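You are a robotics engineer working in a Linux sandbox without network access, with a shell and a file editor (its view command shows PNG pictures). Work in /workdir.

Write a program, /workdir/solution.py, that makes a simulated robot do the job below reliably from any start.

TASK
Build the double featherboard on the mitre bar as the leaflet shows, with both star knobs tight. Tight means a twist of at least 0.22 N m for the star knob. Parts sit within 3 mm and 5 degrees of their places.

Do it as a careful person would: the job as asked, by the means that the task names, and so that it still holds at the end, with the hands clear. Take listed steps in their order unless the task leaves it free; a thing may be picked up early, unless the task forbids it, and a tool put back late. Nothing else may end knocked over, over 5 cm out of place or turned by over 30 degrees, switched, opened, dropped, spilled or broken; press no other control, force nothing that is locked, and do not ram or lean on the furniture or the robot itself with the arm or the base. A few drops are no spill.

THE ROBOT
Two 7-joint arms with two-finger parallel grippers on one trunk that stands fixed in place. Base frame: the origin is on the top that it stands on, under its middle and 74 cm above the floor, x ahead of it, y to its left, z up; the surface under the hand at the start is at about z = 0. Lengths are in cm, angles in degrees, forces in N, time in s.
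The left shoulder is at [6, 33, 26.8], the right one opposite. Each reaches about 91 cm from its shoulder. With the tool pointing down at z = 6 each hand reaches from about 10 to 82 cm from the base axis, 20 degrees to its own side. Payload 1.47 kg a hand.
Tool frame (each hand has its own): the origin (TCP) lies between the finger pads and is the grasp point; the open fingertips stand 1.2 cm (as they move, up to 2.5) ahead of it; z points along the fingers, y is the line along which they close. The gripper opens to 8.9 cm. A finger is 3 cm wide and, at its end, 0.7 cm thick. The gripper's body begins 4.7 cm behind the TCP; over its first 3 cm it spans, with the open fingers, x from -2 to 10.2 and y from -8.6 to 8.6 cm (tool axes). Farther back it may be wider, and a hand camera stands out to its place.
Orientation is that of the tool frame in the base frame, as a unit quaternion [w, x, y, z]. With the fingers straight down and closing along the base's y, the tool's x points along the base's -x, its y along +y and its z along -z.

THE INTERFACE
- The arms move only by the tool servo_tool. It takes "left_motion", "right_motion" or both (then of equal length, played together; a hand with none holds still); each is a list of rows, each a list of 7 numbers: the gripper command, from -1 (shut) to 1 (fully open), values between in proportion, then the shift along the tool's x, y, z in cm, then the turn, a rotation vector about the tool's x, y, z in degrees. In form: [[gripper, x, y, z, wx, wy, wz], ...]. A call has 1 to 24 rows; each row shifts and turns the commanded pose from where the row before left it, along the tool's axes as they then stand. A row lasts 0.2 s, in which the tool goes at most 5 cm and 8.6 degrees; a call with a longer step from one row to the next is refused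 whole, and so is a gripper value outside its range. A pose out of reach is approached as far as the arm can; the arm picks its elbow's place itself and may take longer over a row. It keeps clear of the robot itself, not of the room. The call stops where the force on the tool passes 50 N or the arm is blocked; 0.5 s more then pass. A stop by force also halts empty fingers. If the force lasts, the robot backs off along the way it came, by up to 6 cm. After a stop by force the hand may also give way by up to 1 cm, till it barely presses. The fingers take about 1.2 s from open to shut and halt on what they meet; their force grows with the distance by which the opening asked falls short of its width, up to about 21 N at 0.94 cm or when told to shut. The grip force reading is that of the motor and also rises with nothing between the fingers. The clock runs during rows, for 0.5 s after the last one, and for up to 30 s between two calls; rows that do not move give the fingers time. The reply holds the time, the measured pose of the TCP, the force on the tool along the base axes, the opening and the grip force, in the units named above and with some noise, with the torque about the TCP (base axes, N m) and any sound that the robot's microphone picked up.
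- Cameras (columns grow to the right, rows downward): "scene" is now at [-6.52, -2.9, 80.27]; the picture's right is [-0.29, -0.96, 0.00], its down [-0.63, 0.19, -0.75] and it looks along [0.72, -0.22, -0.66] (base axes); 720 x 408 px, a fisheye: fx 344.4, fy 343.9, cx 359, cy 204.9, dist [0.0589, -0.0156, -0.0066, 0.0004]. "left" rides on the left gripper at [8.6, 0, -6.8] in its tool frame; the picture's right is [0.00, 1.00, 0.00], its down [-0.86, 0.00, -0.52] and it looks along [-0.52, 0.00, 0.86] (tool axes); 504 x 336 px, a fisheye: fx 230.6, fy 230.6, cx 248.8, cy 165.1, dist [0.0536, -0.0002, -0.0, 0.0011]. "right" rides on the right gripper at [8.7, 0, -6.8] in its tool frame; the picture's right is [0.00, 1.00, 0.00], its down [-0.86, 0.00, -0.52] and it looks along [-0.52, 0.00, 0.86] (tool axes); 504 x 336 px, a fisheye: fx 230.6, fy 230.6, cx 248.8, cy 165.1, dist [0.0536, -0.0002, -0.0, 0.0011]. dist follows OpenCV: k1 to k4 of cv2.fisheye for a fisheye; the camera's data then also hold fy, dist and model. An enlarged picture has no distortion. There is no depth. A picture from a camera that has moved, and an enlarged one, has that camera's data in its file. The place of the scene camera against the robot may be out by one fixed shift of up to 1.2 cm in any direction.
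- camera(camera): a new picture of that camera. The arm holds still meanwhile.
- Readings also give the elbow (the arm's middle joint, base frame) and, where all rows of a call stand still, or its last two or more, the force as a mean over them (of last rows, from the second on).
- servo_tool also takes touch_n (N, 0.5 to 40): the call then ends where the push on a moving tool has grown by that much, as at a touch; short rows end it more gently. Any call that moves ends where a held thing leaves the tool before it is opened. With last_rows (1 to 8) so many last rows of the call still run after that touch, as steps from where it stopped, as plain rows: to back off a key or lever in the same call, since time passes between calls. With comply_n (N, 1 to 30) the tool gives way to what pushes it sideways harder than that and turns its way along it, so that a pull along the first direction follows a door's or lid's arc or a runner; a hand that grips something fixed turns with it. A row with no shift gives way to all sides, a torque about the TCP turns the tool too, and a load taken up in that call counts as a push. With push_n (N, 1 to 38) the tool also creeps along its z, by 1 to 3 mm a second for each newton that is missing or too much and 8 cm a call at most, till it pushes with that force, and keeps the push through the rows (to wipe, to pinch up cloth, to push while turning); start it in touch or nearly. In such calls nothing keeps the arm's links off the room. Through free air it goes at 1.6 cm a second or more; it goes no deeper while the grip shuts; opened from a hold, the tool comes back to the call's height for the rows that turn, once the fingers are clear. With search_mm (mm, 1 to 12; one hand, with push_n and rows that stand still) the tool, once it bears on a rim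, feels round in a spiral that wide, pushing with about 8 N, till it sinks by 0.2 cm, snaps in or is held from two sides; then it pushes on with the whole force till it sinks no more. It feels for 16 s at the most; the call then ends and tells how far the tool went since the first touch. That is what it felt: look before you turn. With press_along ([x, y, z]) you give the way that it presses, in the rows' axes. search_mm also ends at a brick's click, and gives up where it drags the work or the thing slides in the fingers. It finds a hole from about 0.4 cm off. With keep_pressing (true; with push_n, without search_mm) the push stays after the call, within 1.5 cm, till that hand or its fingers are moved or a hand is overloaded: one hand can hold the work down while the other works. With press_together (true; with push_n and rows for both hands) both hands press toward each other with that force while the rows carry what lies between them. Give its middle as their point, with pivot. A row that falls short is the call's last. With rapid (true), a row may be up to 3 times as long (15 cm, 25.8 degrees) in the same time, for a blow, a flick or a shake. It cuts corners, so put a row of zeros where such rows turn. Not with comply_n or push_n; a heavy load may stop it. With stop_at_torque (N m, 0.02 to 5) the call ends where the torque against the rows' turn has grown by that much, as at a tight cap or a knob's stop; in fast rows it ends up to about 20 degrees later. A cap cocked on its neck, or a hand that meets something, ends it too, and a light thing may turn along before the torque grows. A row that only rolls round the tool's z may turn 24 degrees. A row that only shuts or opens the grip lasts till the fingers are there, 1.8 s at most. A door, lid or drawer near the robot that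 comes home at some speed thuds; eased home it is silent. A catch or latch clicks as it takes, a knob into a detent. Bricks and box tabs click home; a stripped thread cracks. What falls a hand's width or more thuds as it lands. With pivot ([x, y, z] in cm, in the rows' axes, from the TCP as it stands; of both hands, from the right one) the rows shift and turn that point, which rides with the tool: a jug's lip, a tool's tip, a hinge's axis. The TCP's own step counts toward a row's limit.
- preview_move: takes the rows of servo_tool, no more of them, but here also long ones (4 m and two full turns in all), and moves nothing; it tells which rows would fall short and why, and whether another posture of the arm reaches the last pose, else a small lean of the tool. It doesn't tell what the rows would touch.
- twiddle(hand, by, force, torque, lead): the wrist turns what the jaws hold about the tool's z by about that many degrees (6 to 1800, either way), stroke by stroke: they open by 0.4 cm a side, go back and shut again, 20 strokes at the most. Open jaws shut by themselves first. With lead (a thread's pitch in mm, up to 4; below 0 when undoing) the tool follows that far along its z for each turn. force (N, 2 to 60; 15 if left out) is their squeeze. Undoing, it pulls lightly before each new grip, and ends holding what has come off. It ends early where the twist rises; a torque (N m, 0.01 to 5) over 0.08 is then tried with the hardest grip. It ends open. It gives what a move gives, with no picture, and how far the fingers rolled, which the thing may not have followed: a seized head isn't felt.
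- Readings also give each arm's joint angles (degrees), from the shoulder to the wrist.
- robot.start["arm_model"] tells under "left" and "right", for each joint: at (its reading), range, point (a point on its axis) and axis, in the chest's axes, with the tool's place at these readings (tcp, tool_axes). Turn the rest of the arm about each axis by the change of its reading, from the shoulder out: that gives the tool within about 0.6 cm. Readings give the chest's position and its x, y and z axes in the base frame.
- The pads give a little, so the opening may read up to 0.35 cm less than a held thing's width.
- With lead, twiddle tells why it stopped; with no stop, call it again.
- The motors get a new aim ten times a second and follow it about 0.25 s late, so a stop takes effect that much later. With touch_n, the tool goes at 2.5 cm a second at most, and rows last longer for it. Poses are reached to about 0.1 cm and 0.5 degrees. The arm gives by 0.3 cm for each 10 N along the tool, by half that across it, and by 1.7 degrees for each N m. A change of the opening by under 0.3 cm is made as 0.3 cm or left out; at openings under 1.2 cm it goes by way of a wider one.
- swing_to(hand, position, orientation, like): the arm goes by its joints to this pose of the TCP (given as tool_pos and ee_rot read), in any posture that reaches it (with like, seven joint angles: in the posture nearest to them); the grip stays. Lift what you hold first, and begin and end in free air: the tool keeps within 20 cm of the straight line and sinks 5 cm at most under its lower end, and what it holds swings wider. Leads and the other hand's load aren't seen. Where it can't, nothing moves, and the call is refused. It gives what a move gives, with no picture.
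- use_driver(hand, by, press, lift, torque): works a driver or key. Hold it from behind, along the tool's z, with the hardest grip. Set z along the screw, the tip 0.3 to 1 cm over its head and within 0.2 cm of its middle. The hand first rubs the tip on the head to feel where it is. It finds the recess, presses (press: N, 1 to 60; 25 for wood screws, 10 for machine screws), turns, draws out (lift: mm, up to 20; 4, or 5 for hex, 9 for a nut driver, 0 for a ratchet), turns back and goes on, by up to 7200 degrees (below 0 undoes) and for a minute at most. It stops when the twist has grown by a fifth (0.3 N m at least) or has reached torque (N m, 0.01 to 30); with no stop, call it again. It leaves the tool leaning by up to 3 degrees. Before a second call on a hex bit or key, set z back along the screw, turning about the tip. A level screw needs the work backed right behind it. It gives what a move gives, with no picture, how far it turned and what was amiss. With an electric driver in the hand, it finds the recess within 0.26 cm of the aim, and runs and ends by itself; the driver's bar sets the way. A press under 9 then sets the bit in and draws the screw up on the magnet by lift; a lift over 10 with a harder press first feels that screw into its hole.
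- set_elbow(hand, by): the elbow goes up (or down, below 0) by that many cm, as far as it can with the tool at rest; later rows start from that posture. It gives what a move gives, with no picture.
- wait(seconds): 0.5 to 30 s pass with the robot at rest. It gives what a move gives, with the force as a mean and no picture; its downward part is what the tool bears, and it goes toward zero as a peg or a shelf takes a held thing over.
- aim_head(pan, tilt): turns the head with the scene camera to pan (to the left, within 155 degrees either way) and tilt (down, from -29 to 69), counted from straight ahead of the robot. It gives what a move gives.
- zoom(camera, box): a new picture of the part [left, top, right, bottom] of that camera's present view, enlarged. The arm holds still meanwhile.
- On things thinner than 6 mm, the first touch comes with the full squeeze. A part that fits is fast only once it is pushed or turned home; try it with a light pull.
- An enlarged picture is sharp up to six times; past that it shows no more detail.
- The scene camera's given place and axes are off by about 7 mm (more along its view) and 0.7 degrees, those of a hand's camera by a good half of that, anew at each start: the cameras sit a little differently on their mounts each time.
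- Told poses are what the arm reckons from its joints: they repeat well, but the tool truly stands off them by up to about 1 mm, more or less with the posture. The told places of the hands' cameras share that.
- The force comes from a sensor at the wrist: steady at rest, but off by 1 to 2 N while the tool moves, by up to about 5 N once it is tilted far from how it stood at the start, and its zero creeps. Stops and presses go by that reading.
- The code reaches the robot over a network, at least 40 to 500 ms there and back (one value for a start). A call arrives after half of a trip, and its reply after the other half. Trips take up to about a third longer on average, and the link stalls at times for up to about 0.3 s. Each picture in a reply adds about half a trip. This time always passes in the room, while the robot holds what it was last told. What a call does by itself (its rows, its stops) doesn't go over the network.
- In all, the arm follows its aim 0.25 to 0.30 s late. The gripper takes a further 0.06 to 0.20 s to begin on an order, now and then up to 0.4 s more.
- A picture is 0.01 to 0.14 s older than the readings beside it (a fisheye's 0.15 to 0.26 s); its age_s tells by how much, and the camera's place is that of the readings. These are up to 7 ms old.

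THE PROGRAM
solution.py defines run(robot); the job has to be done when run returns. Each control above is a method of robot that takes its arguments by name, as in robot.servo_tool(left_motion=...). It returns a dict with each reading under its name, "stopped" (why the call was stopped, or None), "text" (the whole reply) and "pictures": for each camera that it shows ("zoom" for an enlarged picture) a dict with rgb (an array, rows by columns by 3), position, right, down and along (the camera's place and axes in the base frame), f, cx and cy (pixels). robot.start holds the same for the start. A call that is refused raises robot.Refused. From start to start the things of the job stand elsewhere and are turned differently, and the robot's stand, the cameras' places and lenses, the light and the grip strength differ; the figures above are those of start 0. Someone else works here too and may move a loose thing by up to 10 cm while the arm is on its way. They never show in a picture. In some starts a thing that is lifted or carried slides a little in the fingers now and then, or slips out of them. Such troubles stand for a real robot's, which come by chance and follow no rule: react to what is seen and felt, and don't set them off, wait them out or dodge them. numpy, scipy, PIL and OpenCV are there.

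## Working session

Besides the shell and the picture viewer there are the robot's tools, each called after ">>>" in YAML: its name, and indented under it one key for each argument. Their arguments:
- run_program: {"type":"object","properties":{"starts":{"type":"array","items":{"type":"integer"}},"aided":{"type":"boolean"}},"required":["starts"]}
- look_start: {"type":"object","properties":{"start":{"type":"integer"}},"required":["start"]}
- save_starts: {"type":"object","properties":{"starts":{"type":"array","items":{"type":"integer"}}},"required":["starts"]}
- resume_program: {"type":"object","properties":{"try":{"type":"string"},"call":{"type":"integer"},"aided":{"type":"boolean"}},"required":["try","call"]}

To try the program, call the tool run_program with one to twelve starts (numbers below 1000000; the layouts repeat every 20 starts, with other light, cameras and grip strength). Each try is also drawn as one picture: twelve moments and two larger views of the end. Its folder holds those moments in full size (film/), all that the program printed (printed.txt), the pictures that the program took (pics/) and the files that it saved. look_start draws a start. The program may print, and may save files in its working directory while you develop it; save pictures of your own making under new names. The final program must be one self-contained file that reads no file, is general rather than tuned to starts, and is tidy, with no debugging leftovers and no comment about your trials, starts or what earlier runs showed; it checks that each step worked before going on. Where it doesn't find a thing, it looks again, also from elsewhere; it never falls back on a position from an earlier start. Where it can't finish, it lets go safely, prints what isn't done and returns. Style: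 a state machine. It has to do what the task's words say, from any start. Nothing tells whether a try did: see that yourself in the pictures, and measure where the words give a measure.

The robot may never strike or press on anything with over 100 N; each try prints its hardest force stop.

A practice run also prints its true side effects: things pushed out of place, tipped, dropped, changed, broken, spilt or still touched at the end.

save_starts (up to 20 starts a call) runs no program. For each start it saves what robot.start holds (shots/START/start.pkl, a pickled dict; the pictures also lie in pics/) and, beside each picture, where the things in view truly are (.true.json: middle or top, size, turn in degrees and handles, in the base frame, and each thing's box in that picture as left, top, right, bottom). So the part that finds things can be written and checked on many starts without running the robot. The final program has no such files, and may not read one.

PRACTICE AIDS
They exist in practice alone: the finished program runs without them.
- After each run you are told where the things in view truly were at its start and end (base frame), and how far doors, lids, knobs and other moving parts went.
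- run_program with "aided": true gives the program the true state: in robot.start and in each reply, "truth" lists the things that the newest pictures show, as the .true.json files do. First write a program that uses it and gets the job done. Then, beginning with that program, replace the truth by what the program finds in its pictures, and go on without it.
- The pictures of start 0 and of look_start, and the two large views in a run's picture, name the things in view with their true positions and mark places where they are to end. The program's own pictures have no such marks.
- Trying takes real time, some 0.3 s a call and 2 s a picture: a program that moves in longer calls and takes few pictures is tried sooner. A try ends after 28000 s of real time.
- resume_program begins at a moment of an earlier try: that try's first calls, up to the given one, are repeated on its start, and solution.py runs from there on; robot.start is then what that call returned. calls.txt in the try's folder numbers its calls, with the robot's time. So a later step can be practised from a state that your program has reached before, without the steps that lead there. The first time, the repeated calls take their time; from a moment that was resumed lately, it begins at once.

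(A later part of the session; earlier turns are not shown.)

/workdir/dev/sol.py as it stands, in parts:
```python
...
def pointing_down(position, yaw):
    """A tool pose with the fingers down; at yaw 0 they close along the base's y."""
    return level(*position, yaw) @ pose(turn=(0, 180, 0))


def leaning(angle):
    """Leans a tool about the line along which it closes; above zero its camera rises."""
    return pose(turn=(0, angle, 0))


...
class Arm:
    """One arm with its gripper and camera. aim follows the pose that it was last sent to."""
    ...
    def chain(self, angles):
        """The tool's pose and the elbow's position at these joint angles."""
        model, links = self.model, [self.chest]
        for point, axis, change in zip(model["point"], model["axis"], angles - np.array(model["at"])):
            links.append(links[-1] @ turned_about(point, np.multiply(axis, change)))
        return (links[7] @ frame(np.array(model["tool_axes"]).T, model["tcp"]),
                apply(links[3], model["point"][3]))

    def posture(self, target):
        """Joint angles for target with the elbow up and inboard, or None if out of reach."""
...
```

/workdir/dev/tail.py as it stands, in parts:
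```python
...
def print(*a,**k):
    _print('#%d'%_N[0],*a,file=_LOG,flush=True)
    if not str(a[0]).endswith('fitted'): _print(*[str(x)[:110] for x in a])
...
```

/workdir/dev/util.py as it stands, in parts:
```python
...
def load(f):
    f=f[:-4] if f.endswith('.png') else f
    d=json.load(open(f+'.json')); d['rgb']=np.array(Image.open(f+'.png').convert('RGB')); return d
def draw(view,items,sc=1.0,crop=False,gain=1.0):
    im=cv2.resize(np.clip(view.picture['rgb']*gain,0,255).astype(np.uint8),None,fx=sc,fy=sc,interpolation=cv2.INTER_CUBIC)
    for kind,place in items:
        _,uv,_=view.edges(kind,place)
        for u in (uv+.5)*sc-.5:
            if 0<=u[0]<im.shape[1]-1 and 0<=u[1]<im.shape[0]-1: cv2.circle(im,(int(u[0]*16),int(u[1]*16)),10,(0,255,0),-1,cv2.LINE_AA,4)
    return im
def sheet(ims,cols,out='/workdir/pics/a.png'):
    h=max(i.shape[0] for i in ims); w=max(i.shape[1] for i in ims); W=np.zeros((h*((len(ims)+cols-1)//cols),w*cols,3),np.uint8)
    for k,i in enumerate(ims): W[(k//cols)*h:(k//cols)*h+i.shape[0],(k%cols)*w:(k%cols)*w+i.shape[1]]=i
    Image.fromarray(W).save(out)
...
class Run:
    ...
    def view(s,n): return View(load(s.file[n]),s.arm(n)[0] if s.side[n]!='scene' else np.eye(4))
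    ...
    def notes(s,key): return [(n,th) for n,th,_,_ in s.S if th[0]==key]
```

>>> run_program:
  starts: [7400,7401,7402,7403,7404,7405,7406,7408,7414,7416]
  aided: true

```text
start 7400: the program ran to its end; ended at 159 s after 78 calls; force stops 0; side effects: none; picture: runs/043_start7400/film.png
truly, at the start (base frame, cm): walnut comb middle [41.8, 26.3, 2.8], turned -86.0 degrees; maple comb middle [41.7, -22.9, 2.8], turned -93.0 degrees; clamp strap middle [40.5, 2.0, 3.2], turned -90.0 degrees; spacer middle [31.5, 22.0, 3.1], turned -90.0 degrees; thick washer middle [25.0, 22.0, 3.3], turned -90.0 degrees; spacer middle [31.5, 28.0, 3.1], turned -90.0 degrees; thick washer middle [25.0, 28.0, 3.3], turned -90.0 degrees; star knob middle [29.5, -18.0, 3.4], turned -90.0 degrees; star knob middle [29.5, -25.5, 3.4], turned -90.0 degrees; featherboard leaflet middle [63.6, 7.9, 13.3], turned -88.0 degrees; featherboard kit board middle [34.5, 2.0, 1.8], turned -90.0 degrees; mitre bar middle [28.5, 2.0, 6.1], turned -90.0 degrees
truly, at the end (base frame, cm): walnut comb middle [35.0, 0.6, 2.8], turned -91.0 degrees; maple comb middle [41.7, -22.9, 2.8], turned -93.0 degrees; clamp strap middle [40.5, 2.0, 3.2], turned -90.0 degrees; spacer middle [31.5, 22.0, 3.1], turned -90.0 degrees; thick washer middle [25.0, 22.0, 3.3], turned -90.0 degrees; spacer middle [31.5, 28.0, 3.1], turned -90.0 degrees; thick washer middle [25.0, 28.0, 3.3], turned -90.0 degrees; star knob middle [29.5, -18.0, 3.4], turned -90.0 degrees; star knob middle [29.5, -25.5, 3.4], turned -90.0 degrees; mitre bar middle [28.4, 2.0, 6.1], turned -90.0 degrees; featherboard kit board middle [34.5, 2.0, 1.8], turned -90.0 degrees; featherboard leaflet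 middle [63.6, 7.9, 13.3], turned -88.0 degrees
DROP 0.8 [('walnut', [35.0, 0.6, 2.8], -91.0, 180)]
the featherboard is built
max left elbow y 32.9

start 7401: the program ran to its end; ended at 1218 s after 479 calls; force stops 0; side effects: none; picture: runs/043_start7401/film.png
truly, at the start (base frame, cm): walnut comb middle [41.8, 21.3, 2.8], turned -86.0 degrees; maple comb middle [41.7, -27.9, 2.8], turned -93.0 degrees; clamp strap middle [40.5, -3.0, 3.2], turned -90.0 degrees; spacer middle [31.5, 17.0, 3.1], turned -90.0 degrees; thick washer middle [25.0, 17.0, 3.3], turned -90.0 degrees; spacer middle [31.5, 23.0, 3.1], turned -90.0 degrees; thick washer middle [25.0, 23.0, 3.3], turned -90.0 degrees; star knob middle [29.5, -23.0, 3.4], turned -90.0 degrees; star knob middle [29.5, -30.5, 3.4], turned -90.0 degrees; mitre bar middle [28.5, -3.0, 6.1], turned -90.0 degrees; featherboard kit board middle [34.5, -3.0, 1.8], turned -90.0 degrees; featherboard leaflet middle [64.1, 7.0, 13.3], turned -91.0 degrees
truly, at the end (base frame, cm): walnut comb middle [29.7, -3.7, 3.7], turned -90.0 degrees; maple comb middle [29.9, -3.7, 9.7], turned -90.0 degrees; clamp strap middle [40.5, -3.0, 3.2], turned -90.0 degrees; spacer middle [28.5, -7.4, 5.6], turned -90.0 degrees; thick washer middle [25.0, 17.0, 3.3], turned -90.0 degrees; spacer middle [28.5, 1.6, 5.6], turned -90.0 degrees; thick washer middle [25.0, 23.0, 3.3], turned -90.0 degrees; star knob middle [29.5, -23.0, 3.4], turned -90.0 degrees; star knob middle [29.5, -30.5, 3.4], turned -90.0 degrees; mitre bar middle [28.5, -2.9, 6.1], turned -90.0 degrees; featherboard kit board middle [34.5, -3.0, 1.8], turned -90.0 degrees; featherboard leaflet middle [64.1, 7.0, 13.3], turned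 -91.0 degrees
DROP 0.3 [('maple ', [29.9, -3.7, 9.7], -90.0, 32)]
the maple comb slipped in the fingers or out of them
the maple comb is no longer where it was
the maple comb is no longer where it was
the maple comb is no longer where it was
the maple comb is no longer where it was
the maple comb is no longer where it was
no loose maple comb is in sight
the maple comb is no longer where it was
the maple comb is no longer where it was
the maple comb is no longer where it was
the maple comb is no longer where it was
no loose maple comb is in sight
not done: maple comb, clamp strap, thick washer, thick washer, star knob, star knob
max left elbow y 39.0

start 7402: the program ran to its end; ended at 329 s after 180 calls; force stops 0; side effects: none; picture: runs/043_start7402/film.png
truly, at the start (base frame, cm): walnut comb middle [41.7, 21.3, 2.8], turned -86.0 degrees; maple comb middle [41.7, -27.8, 2.8], turned -93.0 degrees; clamp strap middle [40.5, -3.0, 3.2], turned -90.0 degrees; spacer middle [31.5, 17.0, 3.1], turned -90.0 degrees; thick washer middle [25.0, 17.0, 3.3], turned -90.0 degrees; spacer middle [31.5, 23.0, 3.1], turned -90.0 degrees; thick washer middle [25.0, 23.0, 3.3], turned -90.0 degrees; star knob middle [29.5, -23.0, 3.4], turned -90.0 degrees; star knob middle [29.5, -30.5, 3.4], turned -90.0 degrees; featherboard leaflet middle [62.9, -11.4, 13.3], turned -91.0 degrees; featherboard kit board middle [34.5, -3.0, 1.8], turned -90.0 degrees; mitre bar middle [28.5, -3.0, 6.1], turned -90.0 degrees
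truly, at the end (base frame, cm): walnut comb middle [29.5, -3.7, 3.7], turned -90.0 degrees; maple comb middle [35.2, -4.3, 2.8], turned -90.0 degrees; clamp strap middle [40.5, -3.0, 3.2], turned -90.0 degrees; spacer middle [28.4, -7.4, 5.6], turned -90.0 degrees; thick washer middle [25.0, 17.0, 3.3], turned -90.0 degrees; spacer middle [28.4, 1.6, 5.6], turned -91.0 degrees; thick washer middle [25.0, 23.0, 3.3], turned -90.0 degrees; star knob middle [29.5, -23.0, 3.4], turned -90.0 degrees; star knob middle [29.5, -30.5, 3.4], turned -90.0 degrees; mitre bar middle [28.4, -2.9, 6.1], turned -90.0 degrees; featherboard kit board middle [34.5, -3.0, 1.8], turned -90.0 degrees; featherboard leaflet middle [62.9, -11.4, 13.3], turned -91.0 degrees
DROP 0.7 [('maple ', [35.2, -4.3, 2.8], -90.0, 180)]
the featherboard is built
max left elbow y 33.1

start 7403: the program ran to its end; ended at 175 s after 78 calls; force stops 0; side effects: none; picture: runs/043_start7403/film.png
truly, at the start (base frame, cm): walnut comb middle [41.7, 31.3, 2.8], turned -86.0 degrees; maple comb middle [41.7, -17.8, 2.8], turned -93.0 degrees; clamp strap middle [40.5, 7.0, 3.2], turned -90.0 degrees; spacer middle [31.5, 27.0, 3.1], turned -90.0 degrees; thick washer middle [25.0, 27.0, 3.3], turned -90.0 degrees; spacer middle [31.5, 33.0, 3.1], turned -90.0 degrees; thick washer middle [25.0, 33.0, 3.3], turned -90.0 degrees; star knob middle [29.5, -13.0, 3.4], turned -90.0 degrees; star knob middle [29.5, -20.5, 3.4], turned -90.0 degrees; mitre bar middle [28.5, 7.0, 6.1], turned -90.0 degrees; featherboard kit board middle [34.5, 7.0, 1.8], turned -90.0 degrees; featherboard leaflet middle [62.8, 8.6, 13.3], turned -90.0 degrees
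truly, at the end (base frame, cm): walnut comb middle [34.3, 7.2, 2.8], turned -90.0 degrees; maple comb middle [41.7, -17.8, 2.8], turned -93.0 degrees; clamp strap middle [40.5, 7.0, 3.2], turned -90.0 degrees; spacer middle [31.5, 27.0, 3.1], turned -90.0 degrees; thick washer middle [25.0, 27.0, 3.3], turned -90.0 degrees; spacer middle [31.5, 33.0, 3.1], turned -90.0 degrees; thick washer middle [25.0, 33.0, 3.3], turned -90.0 degrees; star knob middle [29.5, -13.0, 3.4], turned -90.0 degrees; star knob middle [29.5, -20.5, 3.4], turned -90.0 degrees; mitre bar middle [28.5, 7.0, 6.1], turned -90.0 degrees; featherboard kit board middle [34.5, 7.0, 1.8], turned -90.0 degrees; featherboard leaflet middle [62.8, 8.6, 13.3], turned -90.0 degrees
DROP 1.9 [('walnut', [34.3, 7.2, 2.8], -90.0, 180)]
the featherboard is built
max left elbow y 33.2

start 7404: the program ran to its end; ended at 160 s after 78 calls; force stops 0; side effects: none; picture: runs/043_start7404/film.png
truly, at the start (base frame, cm): walnut comb middle [41.8, 21.3, 2.8], turned -86.0 degrees; maple comb middle [41.7, -27.9, 2.8], turned -93.0 degrees; clamp strap middle [40.5, -3.0, 3.2], turned -90.0 degrees; spacer middle [31.5, 17.0, 3.1], turned -90.0 degrees; thick washer middle [25.0, 17.0, 3.3], turned -90.0 degrees; spacer middle [31.5, 23.0, 3.1], turned -90.0 degrees; thick washer middle [25.0, 23.0, 3.3], turned -90.0 degrees; star knob middle [29.5, -23.0, 3.4], turned -90.0 degrees; star knob middle [29.5, -30.5, 3.4], turned -90.0 degrees; mitre bar middle [28.5, -3.0, 6.1], turned -90.0 degrees; featherboard kit board middle [34.5, -3.0, 1.8], turned -90.0 degrees; featherboard leaflet middle [62.9, -2.7, 13.3], turned -91.0 degrees
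truly, at the end (base frame, cm): walnut comb middle [34.6, -2.9, 2.8], turned -90.0 degrees; maple comb middle [41.7, -27.9, 2.8], turned -93.0 degrees; clamp strap middle [40.5, -3.0, 3.2], turned -90.0 degrees; spacer middle [31.5, 17.0, 3.1], turned -90.0 degrees; thick washer middle [25.0, 17.0, 3.3], turned -90.0 degrees; spacer middle [31.5, 23.0, 3.1], turned -90.0 degrees; thick washer middle [25.0, 23.0, 3.3], turned -90.0 degrees; star knob middle [29.5, -23.0, 3.4], turned -90.0 degrees; star knob middle [29.5, -30.5, 3.4], turned -90.0 degrees; mitre bar middle [28.5, -3.0, 6.1], turned -90.0 degrees; featherboard kit board middle [34.5, -3.0, 1.8], turned -90.0 degrees; featherboard leaflet middle [62.9, -2.7, 13.3], turned -91.0 degrees
DROP 1.1 [('walnut', [34.6, -2.9, 2.8], -90.0, 180)]
the featherboard is built
max left elbow y 33.21

start 7405: the program ran to its end; ended at 448 s after 237 calls; force stops 0; side effects: none; picture: runs/043_start7405/film.png
truly, at the start (base frame, cm): walnut comb middle [41.8, 26.3, 2.8], turned -86.0 degrees; maple comb middle [41.7, -22.9, 2.8], turned -93.0 degrees; clamp strap middle [40.5, 2.0, 3.2], turned -90.0 degrees; spacer middle [31.5, 22.0, 3.1], turned -90.0 degrees; thick washer middle [25.0, 22.0, 3.3], turned -90.0 degrees; spacer middle [31.5, 28.0, 3.1], turned -90.0 degrees; thick washer middle [25.0, 28.0, 3.3], turned -90.0 degrees; star knob middle [29.5, -18.0, 3.4], turned -90.0 degrees; star knob middle [29.5, -25.5, 3.4], turned -90.0 degrees; featherboard leaflet middle [63.5, 0.5, 13.3], turned -92.0 degrees; featherboard kit board middle [34.5, 2.0, 1.8], turned -90.0 degrees; mitre bar middle [28.5, 2.0, 6.1], turned -90.0 degrees
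truly, at the end (base frame, cm): walnut comb middle [29.6, 1.2, 3.7], turned -90.0 degrees; maple comb middle [35.7, 0.6, 3.2], turned -89.0 degrees; clamp strap middle [40.5, 2.0, 3.2], turned -90.0 degrees; spacer middle [28.3, -2.4, 5.6], turned -89.0 degrees; thick washer middle [25.0, 22.0, 3.3], turned -90.0 degrees; spacer middle [28.3, 6.6, 5.6], turned -91.0 degrees; thick washer middle [25.0, 28.0, 3.3], turned -90.0 degrees; star knob middle [29.5, -18.0, 3.4], turned -90.0 degrees; star knob middle [29.5, -25.5, 3.4], turned -90.0 degrees; mitre bar middle [28.4, 2.1, 6.1], turned -90.0 degrees; featherboard kit board middle [34.5, 2.0, 1.8], turned -90.0 degrees; featherboard leaflet middle [63.5, 0.5, 13.3], turned -92.0 degrees
DROP 5.0 [('walnut', [31.8, 5.1, 3.5], -91.0, 16)]
the walnut comb slipped in the fingers or out of them
the fingers did not get hold of the walnut comb
DROP 0.9 [('maple ', [35.7, 0.6, 3.2], -89.0, 171)]
the featherboard is built
max left elbow y 32.81

start 7406: the program ran to its end; ended at 411 s after 243 calls; force stops 0; side effects: none; picture: runs/043_start7406/film.png
truly, at the start (base frame, cm): walnut comb middle [41.8, 21.3, 2.8], turned -86.0 degrees; maple comb middle [41.7, -27.9, 2.8], turned -93.0 degrees; clamp strap middle [40.5, -3.0, 3.2], turned -90.0 degrees; spacer middle [31.5, 17.0, 3.1], turned -90.0 degrees; thick washer middle [25.0, 17.0, 3.3], turned -90.0 degrees; spacer middle [31.5, 23.0, 3.1], turned -90.0 degrees; thick washer middle [25.0, 23.0, 3.3], turned -90.0 degrees; star knob middle [29.5, -23.0, 3.4], turned -90.0 degrees; star knob middle [29.5, -30.5, 3.4], turned -90.0 degrees; mitre bar middle [28.5, -3.0, 6.1], turned -90.0 degrees; featherboard kit board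 middle [34.5, -3.0, 1.8], turned -90.0 degrees; featherboard leaflet middle [63.3, 4.0, 13.3], turned -93.0 degrees
truly, at the end (base frame, cm): walnut comb middle [29.7, -3.7, 3.7], turned -90.0 degrees; maple comb middle [29.6, -3.7, 7.5], turned -90.0 degrees; clamp strap middle [28.5, -2.9, 8.7], turned -90.0 degrees; spacer middle [28.4, -7.4, 5.6], turned -90.0 degrees; thick washer middle [25.0, 17.0, 3.3], turned -90.0 degrees; spacer middle [28.5, 1.6, 5.6], turned -90.0 degrees; thick washer middle [25.0, 23.0, 3.3], turned -90.0 degrees; star knob middle [29.5, -23.0, 3.4], turned -90.0 degrees; star knob middle [29.5, -30.5, 3.4], turned -90.0 degrees; mitre bar middle [28.5, -2.9, 6.1], turned -90.0 degrees; featherboard kit board middle [34.5, -3.0, 1.8], turned -90.0 degrees; featherboard leaflet middle [63.3, 4.0, 13.3], turned -93.0 degrees
DROP 0.0 [('maple ', [29.6, -3.7, 7.5], -90.0, 0)]
the maple comb slipped in the fingers or out of them
DROP 2.7 [('clamp ', [30.9, -2.8, 8.6], -87.0, 6)]
the clamp strap slipped in the fingers or out of them
the featherboard is built
max left elbow y 33.0

start 7408: the program ran to its end; ended at 387 s after 191 calls; force stops 0; side effects: none; picture: runs/043_start7408/film.png
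truly, at the start (base frame, cm): walnut comb middle [41.7, 16.3, 2.8], turned -86.0 degrees; maple comb middle [41.7, -32.8, 2.8], turned -93.0 degrees; clamp strap middle [40.5, -8.0, 3.2], turned -90.0 degrees; spacer middle [31.5, 12.0, 3.1], turned -90.0 degrees; thick washer middle [25.0, 12.0, 3.3], turned -90.0 degrees; spacer middle [31.5, 18.0, 3.1], turned -90.0 degrees; thick washer middle [25.0, 18.0, 3.3], turned -90.0 degrees; star knob middle [29.5, -28.0, 3.4], turned -90.0 degrees; star knob middle [29.5, -35.5, 3.4], turned -90.0 degrees; mitre bar middle [28.5, -8.0, 6.1], turned -90.0 degrees; featherboard kit board middle [34.5, -8.0, 1.8], turned -90.0 degrees; featherboard leaflet middle [63.1, -6.7, 13.3], turned -86.0 degrees
truly, at the end (base frame, cm): walnut comb middle [29.6, -8.6, 3.7], turned -90.0 degrees; maple comb middle [36.1, -9.0, 3.2], turned -90.0 degrees; clamp strap middle [40.5, -8.0, 3.2], turned -90.0 degrees; spacer middle [28.5, -12.4, 5.6], turned -93.0 degrees; thick washer middle [25.0, 12.0, 3.3], turned -90.0 degrees; spacer middle [28.4, -3.4, 5.6], turned -98.0 degrees; thick washer middle [25.0, 18.0, 3.3], turned -90.0 degrees; star knob middle [29.5, -28.0, 3.4], turned -90.0 degrees; star knob middle [29.5, -35.5, 3.4], turned -90.0 degrees; mitre bar middle [28.5, -7.9, 6.1], turned -90.0 degrees; featherboard kit board middle [34.5, -8.0, 1.8], turned -90.0 degrees; featherboard leaflet middle [63.1, -6.7, 13.3], turned -86.0 degrees
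the maple comb does not lie as it seemed
the maple comb has moved
DROP 0.2 [('maple ', [36.1, -9.0, 3.2], -90.0, 170)]
the featherboard is built
max left elbow y 32.59

start 7414: the program ran to its end; ended at 167 s after 78 calls; force stops 0; side effects: none; picture: runs/043_start7414/film.png
truly, at the start (base frame, cm): walnut comb middle [41.7, 11.3, 2.8], turned -86.0 degrees; maple comb middle [41.7, -37.8, 2.8], turned -93.0 degrees; clamp strap middle [40.5, -13.0, 3.2], turned -90.0 degrees; spacer middle [31.5, 7.0, 3.1], turned -90.0 degrees; thick washer middle [25.0, 7.0, 3.3], turned -90.0 degrees; spacer middle [31.5, 13.0, 3.1], turned -90.0 degrees; thick washer middle [25.0, 13.0, 3.3], turned -90.0 degrees; star knob middle [29.5, -33.0, 3.4], turned -90.0 degrees; star knob middle [29.5, -40.5, 3.4], turned -90.0 degrees; mitre bar middle [28.5, -13.0, 6.1], turned -90.0 degrees; featherboard kit board middle [34.5, -13.0, 1.8], turned -90.0 degrees; featherboard leaflet middle [63.4, -14.9, 13.3], turned -92.0 degrees
truly, at the end (base frame, cm): walnut comb middle [34.5, -12.8, 2.8], turned -90.0 degrees; maple comb middle [41.7, -37.8, 2.8], turned -93.0 degrees; clamp strap middle [40.5, -13.0, 3.2], turned -90.0 degrees; spacer middle [31.5, 7.0, 3.1], turned -90.0 degrees; thick washer middle [25.0, 7.0, 3.3], turned -90.0 degrees; spacer middle [31.5, 13.0, 3.1], turned -90.0 degrees; thick washer middle [25.0, 13.0, 3.3], turned -90.0 degrees; star knob middle [29.5, -33.0, 3.4], turned -90.0 degrees; star knob middle [29.5, -40.5, 3.4], turned -90.0 degrees; mitre bar middle [28.5, -13.0, 6.1], turned -90.0 degrees; featherboard kit board middle [34.5, -13.0, 1.8], turned -90.0 degrees; featherboard leaflet middle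 [63.4, -14.9, 13.3], turned -92.0 degrees
DROP 1.9 [('walnut', [34.5, -12.8, 2.8], -90.0, 180)]
the featherboard is built
max left elbow y 31.62

start 7416: the program ran to its end; ended at 669 s after 411 calls; force stops 0; side effects: none; picture: runs/043_start7416/film.png
truly, at the start (base frame, cm): walnut comb middle [41.7, 16.3, 2.8], turned -86.0 degrees; maple comb middle [41.7, -32.8, 2.8], turned -93.0 degrees; clamp strap middle [40.5, -8.0, 3.2], turned -90.0 degrees; spacer middle [31.5, 12.0, 3.1], turned -90.0 degrees; thick washer middle [25.0, 12.0, 3.3], turned -90.0 degrees; spacer middle [31.5, 18.0, 3.1], turned -90.0 degrees; thick washer middle [25.0, 18.0, 3.3], turned -90.0 degrees; star knob middle [29.5, -28.0, 3.4], turned -90.0 degrees; star knob middle [29.5, -35.5, 3.4], turned -90.0 degrees; featherboard leaflet middle [63.1, -10.7, 13.3], turned -92.0 degrees; featherboard kit board middle [34.5, -8.0, 1.8], turned -90.0 degrees; mitre bar middle [28.5, -8.0, 6.1], turned -90.0 degrees
truly, at the end (base frame, cm): walnut comb middle [29.6, -8.7, 3.7], turned -90.0 degrees; maple comb middle [29.5, -8.8, 7.5], turned -90.0 degrees; clamp strap middle [28.4, -7.9, 8.7], turned -90.0 degrees; spacer middle [28.3, -12.5, 5.6], turned -68.0 degrees; thick washer middle [25.0, 12.0, 3.3], turned -90.0 degrees; spacer middle [28.3, -3.5, 5.6], turned -80.0 degrees; thick washer middle [25.0, 18.0, 3.3], turned -90.0 degrees; star knob middle [29.5, -28.0, 3.4], turned -90.0 degrees; star knob middle [29.5, -35.5, 3.4], turned -90.0 degrees; mitre bar middle [28.4, -8.0, 6.1], turned -90.0 degrees; featherboard kit board middle [34.5, -8.0, 1.8], turned -90.0 degrees; featherboard leaflet middle [63.1, -10.7, 13.3],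 turned -92.0 degrees
the spacer slipped in the fingers or out of them
the spacer has moved
the spacer has to be stood up
DROP 3.6 [('maple ', [33.8, -11.3, 4.3], -90.0, 39)]
the maple comb slipped in the fingers or out of them
the maple comb is no longer where it was
the fingers did not get hold of the maple comb
the fingers did not get hold of the maple comb
the maple comb slipped in the fingers or out of them
the maple comb has moved
DROP 5.0 [('clamp ', [31.8, -7.9, 8.5], -90.0, 6)]
the clamp strap slipped in the fingers or out of them
the featherboard is built
max left elbow y 37.29
```

```bash
cd /workdir/dev
cat > t_ho.py <<'E'
from util import *
import pickle,types
st=pickle.load(open(glob.glob('/workdir/shots/*/start.pkl')[0],'rb'))
rob=types.SimpleNamespace(start=st)
for side in ('left','right'):
    a=Arm(rob,side); print(side,a.model['range'])
    for x,z in ((38,30),(42,30)):
      for lean in (70,90,110):
        for y in (2,10):
            t=pointing_down((x,y*a.outward,z),90*a.outward)@leaning(lean)
            q=a.posture(t); print(x,z,lean,y,t[:3,2].round(1),None if q is None else (q.round(0),a.chain(q)[1].round(0)))
R=Run('043_start7401'); ims=[]
for n,th in R.notes('loose')[8:14]: print(n,th)
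ks=[n for n in sorted(R.file) if n>180][:6]; print(ks)
sheet([draw(R.view(n),[],0.8) for n in ks],3)
E
python3 t_ho.py; awk '$3=="left"{for(i=1;i<=NF;i++) if($i=="e" && $(i+1)>35) print FILENAME, $1,$2,$5,$6,$7,$(i+1)}' ../runs/043_start7401/trace.txt ../runs/043_start7416/trace.txt | cut -c9- | head -12
```

```text
left [[-175.0, 175.0], [-116.0, 118.0], [-175.0, 175.0], [-3.0, 181.0], [-175.0, 175.0], [-95.0, 178.0], [-175.0, 175.0]]
38 30 70 2 [-0.  -0.9 -0.3] (array([ -25.,  -27.,   39.,  146.,   92.,   80., -122.]), array([-1., 26., 55.]))
38 30 70 10 [-0.  -0.9 -0.3] (array([ -31.,  -27.,   29.,  148.,   81.,   90., -125.]), array([-1., 26., 55.]))
38 30 90 2 [-0. -1. -0.] (array([ -34.,  -16.,   45.,  151.,  105.,   92., -138.]), array([ 4., 27., 56.]))
38 30 90 10 [-0. -1. -0.] (array([ -51.,  -18.,   45.,  152.,   92.,  105., -139.]), array([ 5., 26., 56.]))
38 30 110 2 [-0.  -0.9  0.3] (array([  80.,   12.,  -69.,  151.,  114.,  113., -151.]), array([12., 26., 55.]))
38 30 110 10 [-0.  -0.9  0.3] (array([  71.,   16.,  -77.,  152.,  101.,  124., -152.]), array([14., 26., 55.]))
42 30 70 2 [-0.  -0.9 -0.3] (array([ -33.,  -18.,   45.,  139.,   90.,   77., -123.]), array([ 3., 27., 56.]))
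42 30 70 10 [-0.  -0.9 -0.3] (array([ -44.,  -20.,   41.,  141.,   82.,   90., -126.]), array([ 4., 26., 56.]))
42 30 90 2 [-0. -1. -0.] (array([ -34.,   -6.,   45.,  143.,  100.,   86., -139.]), array([ 9., 30., 56.]))
42 30 90 10 [-0. -1. -0.] (array([ -49.,   -7.,   45.,  144.,   90.,   97., -139.]), array([ 9., 31., 56.]))
42 30 110 2 [-0.  -0.9  0.3] (array([  57.,   15.,  -48.,  143.,  114.,  113., -149.]), array([15., 26., 54.]))
42 30 110 10 [-0.  -0.9  0.3] (array([  55.,   19.,  -61.,  144.,  104.,  124., -149.]), array([17., 26., 54.]))
right [[-175.0, 175.0], [-116.0, 118.0], [-175.0, 175.0], [-3.0, 181.0], [-175.0, 175.0], [-95.0, 178.0], [-175.0, 175.0]]
38 30 70 2 [-0.   0.9 -0.3] (array([ -25.,  -27.,   38.,  146.,   92.,   80., -122.]), array([ -1., -26.,  55.]))
38 30 70 10 [-0.   0.9 -0.3] (array([ -31.,  -27.,   29.,  148.,   81.,   90., -125.]), array([ -1., -26.,  55.]))
38 30 90 2 [-0.  1. -0.] (array([ -34.,  -16.,   45.,  151.,  105.,   92., -138.]), array([  4., -27.,  56.]))
38 30 90 10 [-0.  1. -0.] (array([ -51.,  -18.,   45.,  152.,   92.,  105., -139.]), array([  5., -26.,  56.]))
38 30 110 2 [-0.   0.9  0.3] (array([  80.,   12.,  -70.,  151.,  114.,  113., -151.]), array([ 12., -26.,  55.]))
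38 30 110 10 [-0.   0.9  0.3] (array([  71.,   16.,  -77.,  152.,  101.,  124., -152.]), array([ 14., -26.,  55.]))
42 30 70 2 [-0.   0.9 -0.3] (array([ -33.,  -18.,   45.,  139.,   90.,   77., -123.]), array([  3., -27.,  56.]))
42 30 70 10 [-0.   0.9 -0.3] (array([ -44.,  -20.,   41.,  141.,   82.,   90., -126.]), array([  4., -26.,  56.]))
42 30 90 2 [-0.  1. -0.] (array([ -34.,   -6.,   45.,  143.,  100.,   86., -139.]), array([  9., -30.,  56.]))
42 30 90 10 [-0.  1. -0.] (array([ -49.,   -7.,   45.,  144.,   90.,   97., -139.]), array([  9., -31.,  56.]))
42 30 110 2 [-0.   0.9  0.3] (array([  57.,   15.,  -48.,  143.,  114.,  113., -149.]), array([ 15., -26.,  54.]))
42 30 110 10 [-0.   0.9  0.3] (array([  55.,   18.,  -61.,  144.,  103.,  124., -149.]), array([ 17., -26.,  54.]))
199 ['loose', '', '[]']
199 ['loose', {'fallen': True}, '[]']
204 ['loose', '', '[star k<29.50 -23.23 1.99|0.0 0.0 -0.2> m0.83 t1.16 clamp <40.99 -3.24 2.03|0.0 0.0 0.1> m0.91 t1.12 star k<29.49 -30.82 1.99|0.0 0.0 -0.3> m0.80 t1.17]']
204 ['loose', '', '[thick <25.08 17.03 3.20|0.0 0.0 0.0> m0.89 t1.11 clamp <41.00 -3.09 2.03|0.0 0.0 -0.0> m0.95 t1.14 thick <25.10 23.03 3.20|0.0 0.0 0.0> m0.85 t0.93]']
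204 ['loose', {'fallen': True}, '[maple <30.26 -3.38 6.52|-1.7 30.1 -1.6> m0.83 t1.53]']
204 ['loose', {'fallen': True}, '[maple <31.77 -2.82 3.97|0.8 28.7 1.0> m0.72 t1.87]']
[182, 183, 184, 189, 194, 198]
043_start7401/trace.txt 425 swing_to [22.48, 5.96, 23.01] 36.48
043_start7401/trace.txt 426 servo_tool [22.5, 5.95, 23.02] 36.5
043_start7401/trace.txt 460 swing_to [35.5, 22.97, 22.99] 39.0
043_start7401/trace.txt 461 servo_tool [35.51, 22.98, 23.0] 39.0
043_start7416/trace.txt 133 servo_tool [38.37, 8.57, 7.19] 35.89
043_start7416/trace.txt 134 servo_tool [38.37, 8.55, 4.64] 37.29
043_start7416/trace.txt 135 servo_tool [38.36, 8.54, 4.64] 37.29
043_start7416/trace.txt 136 servo_tool [38.34, 10.76, 5.72] 37.11
```

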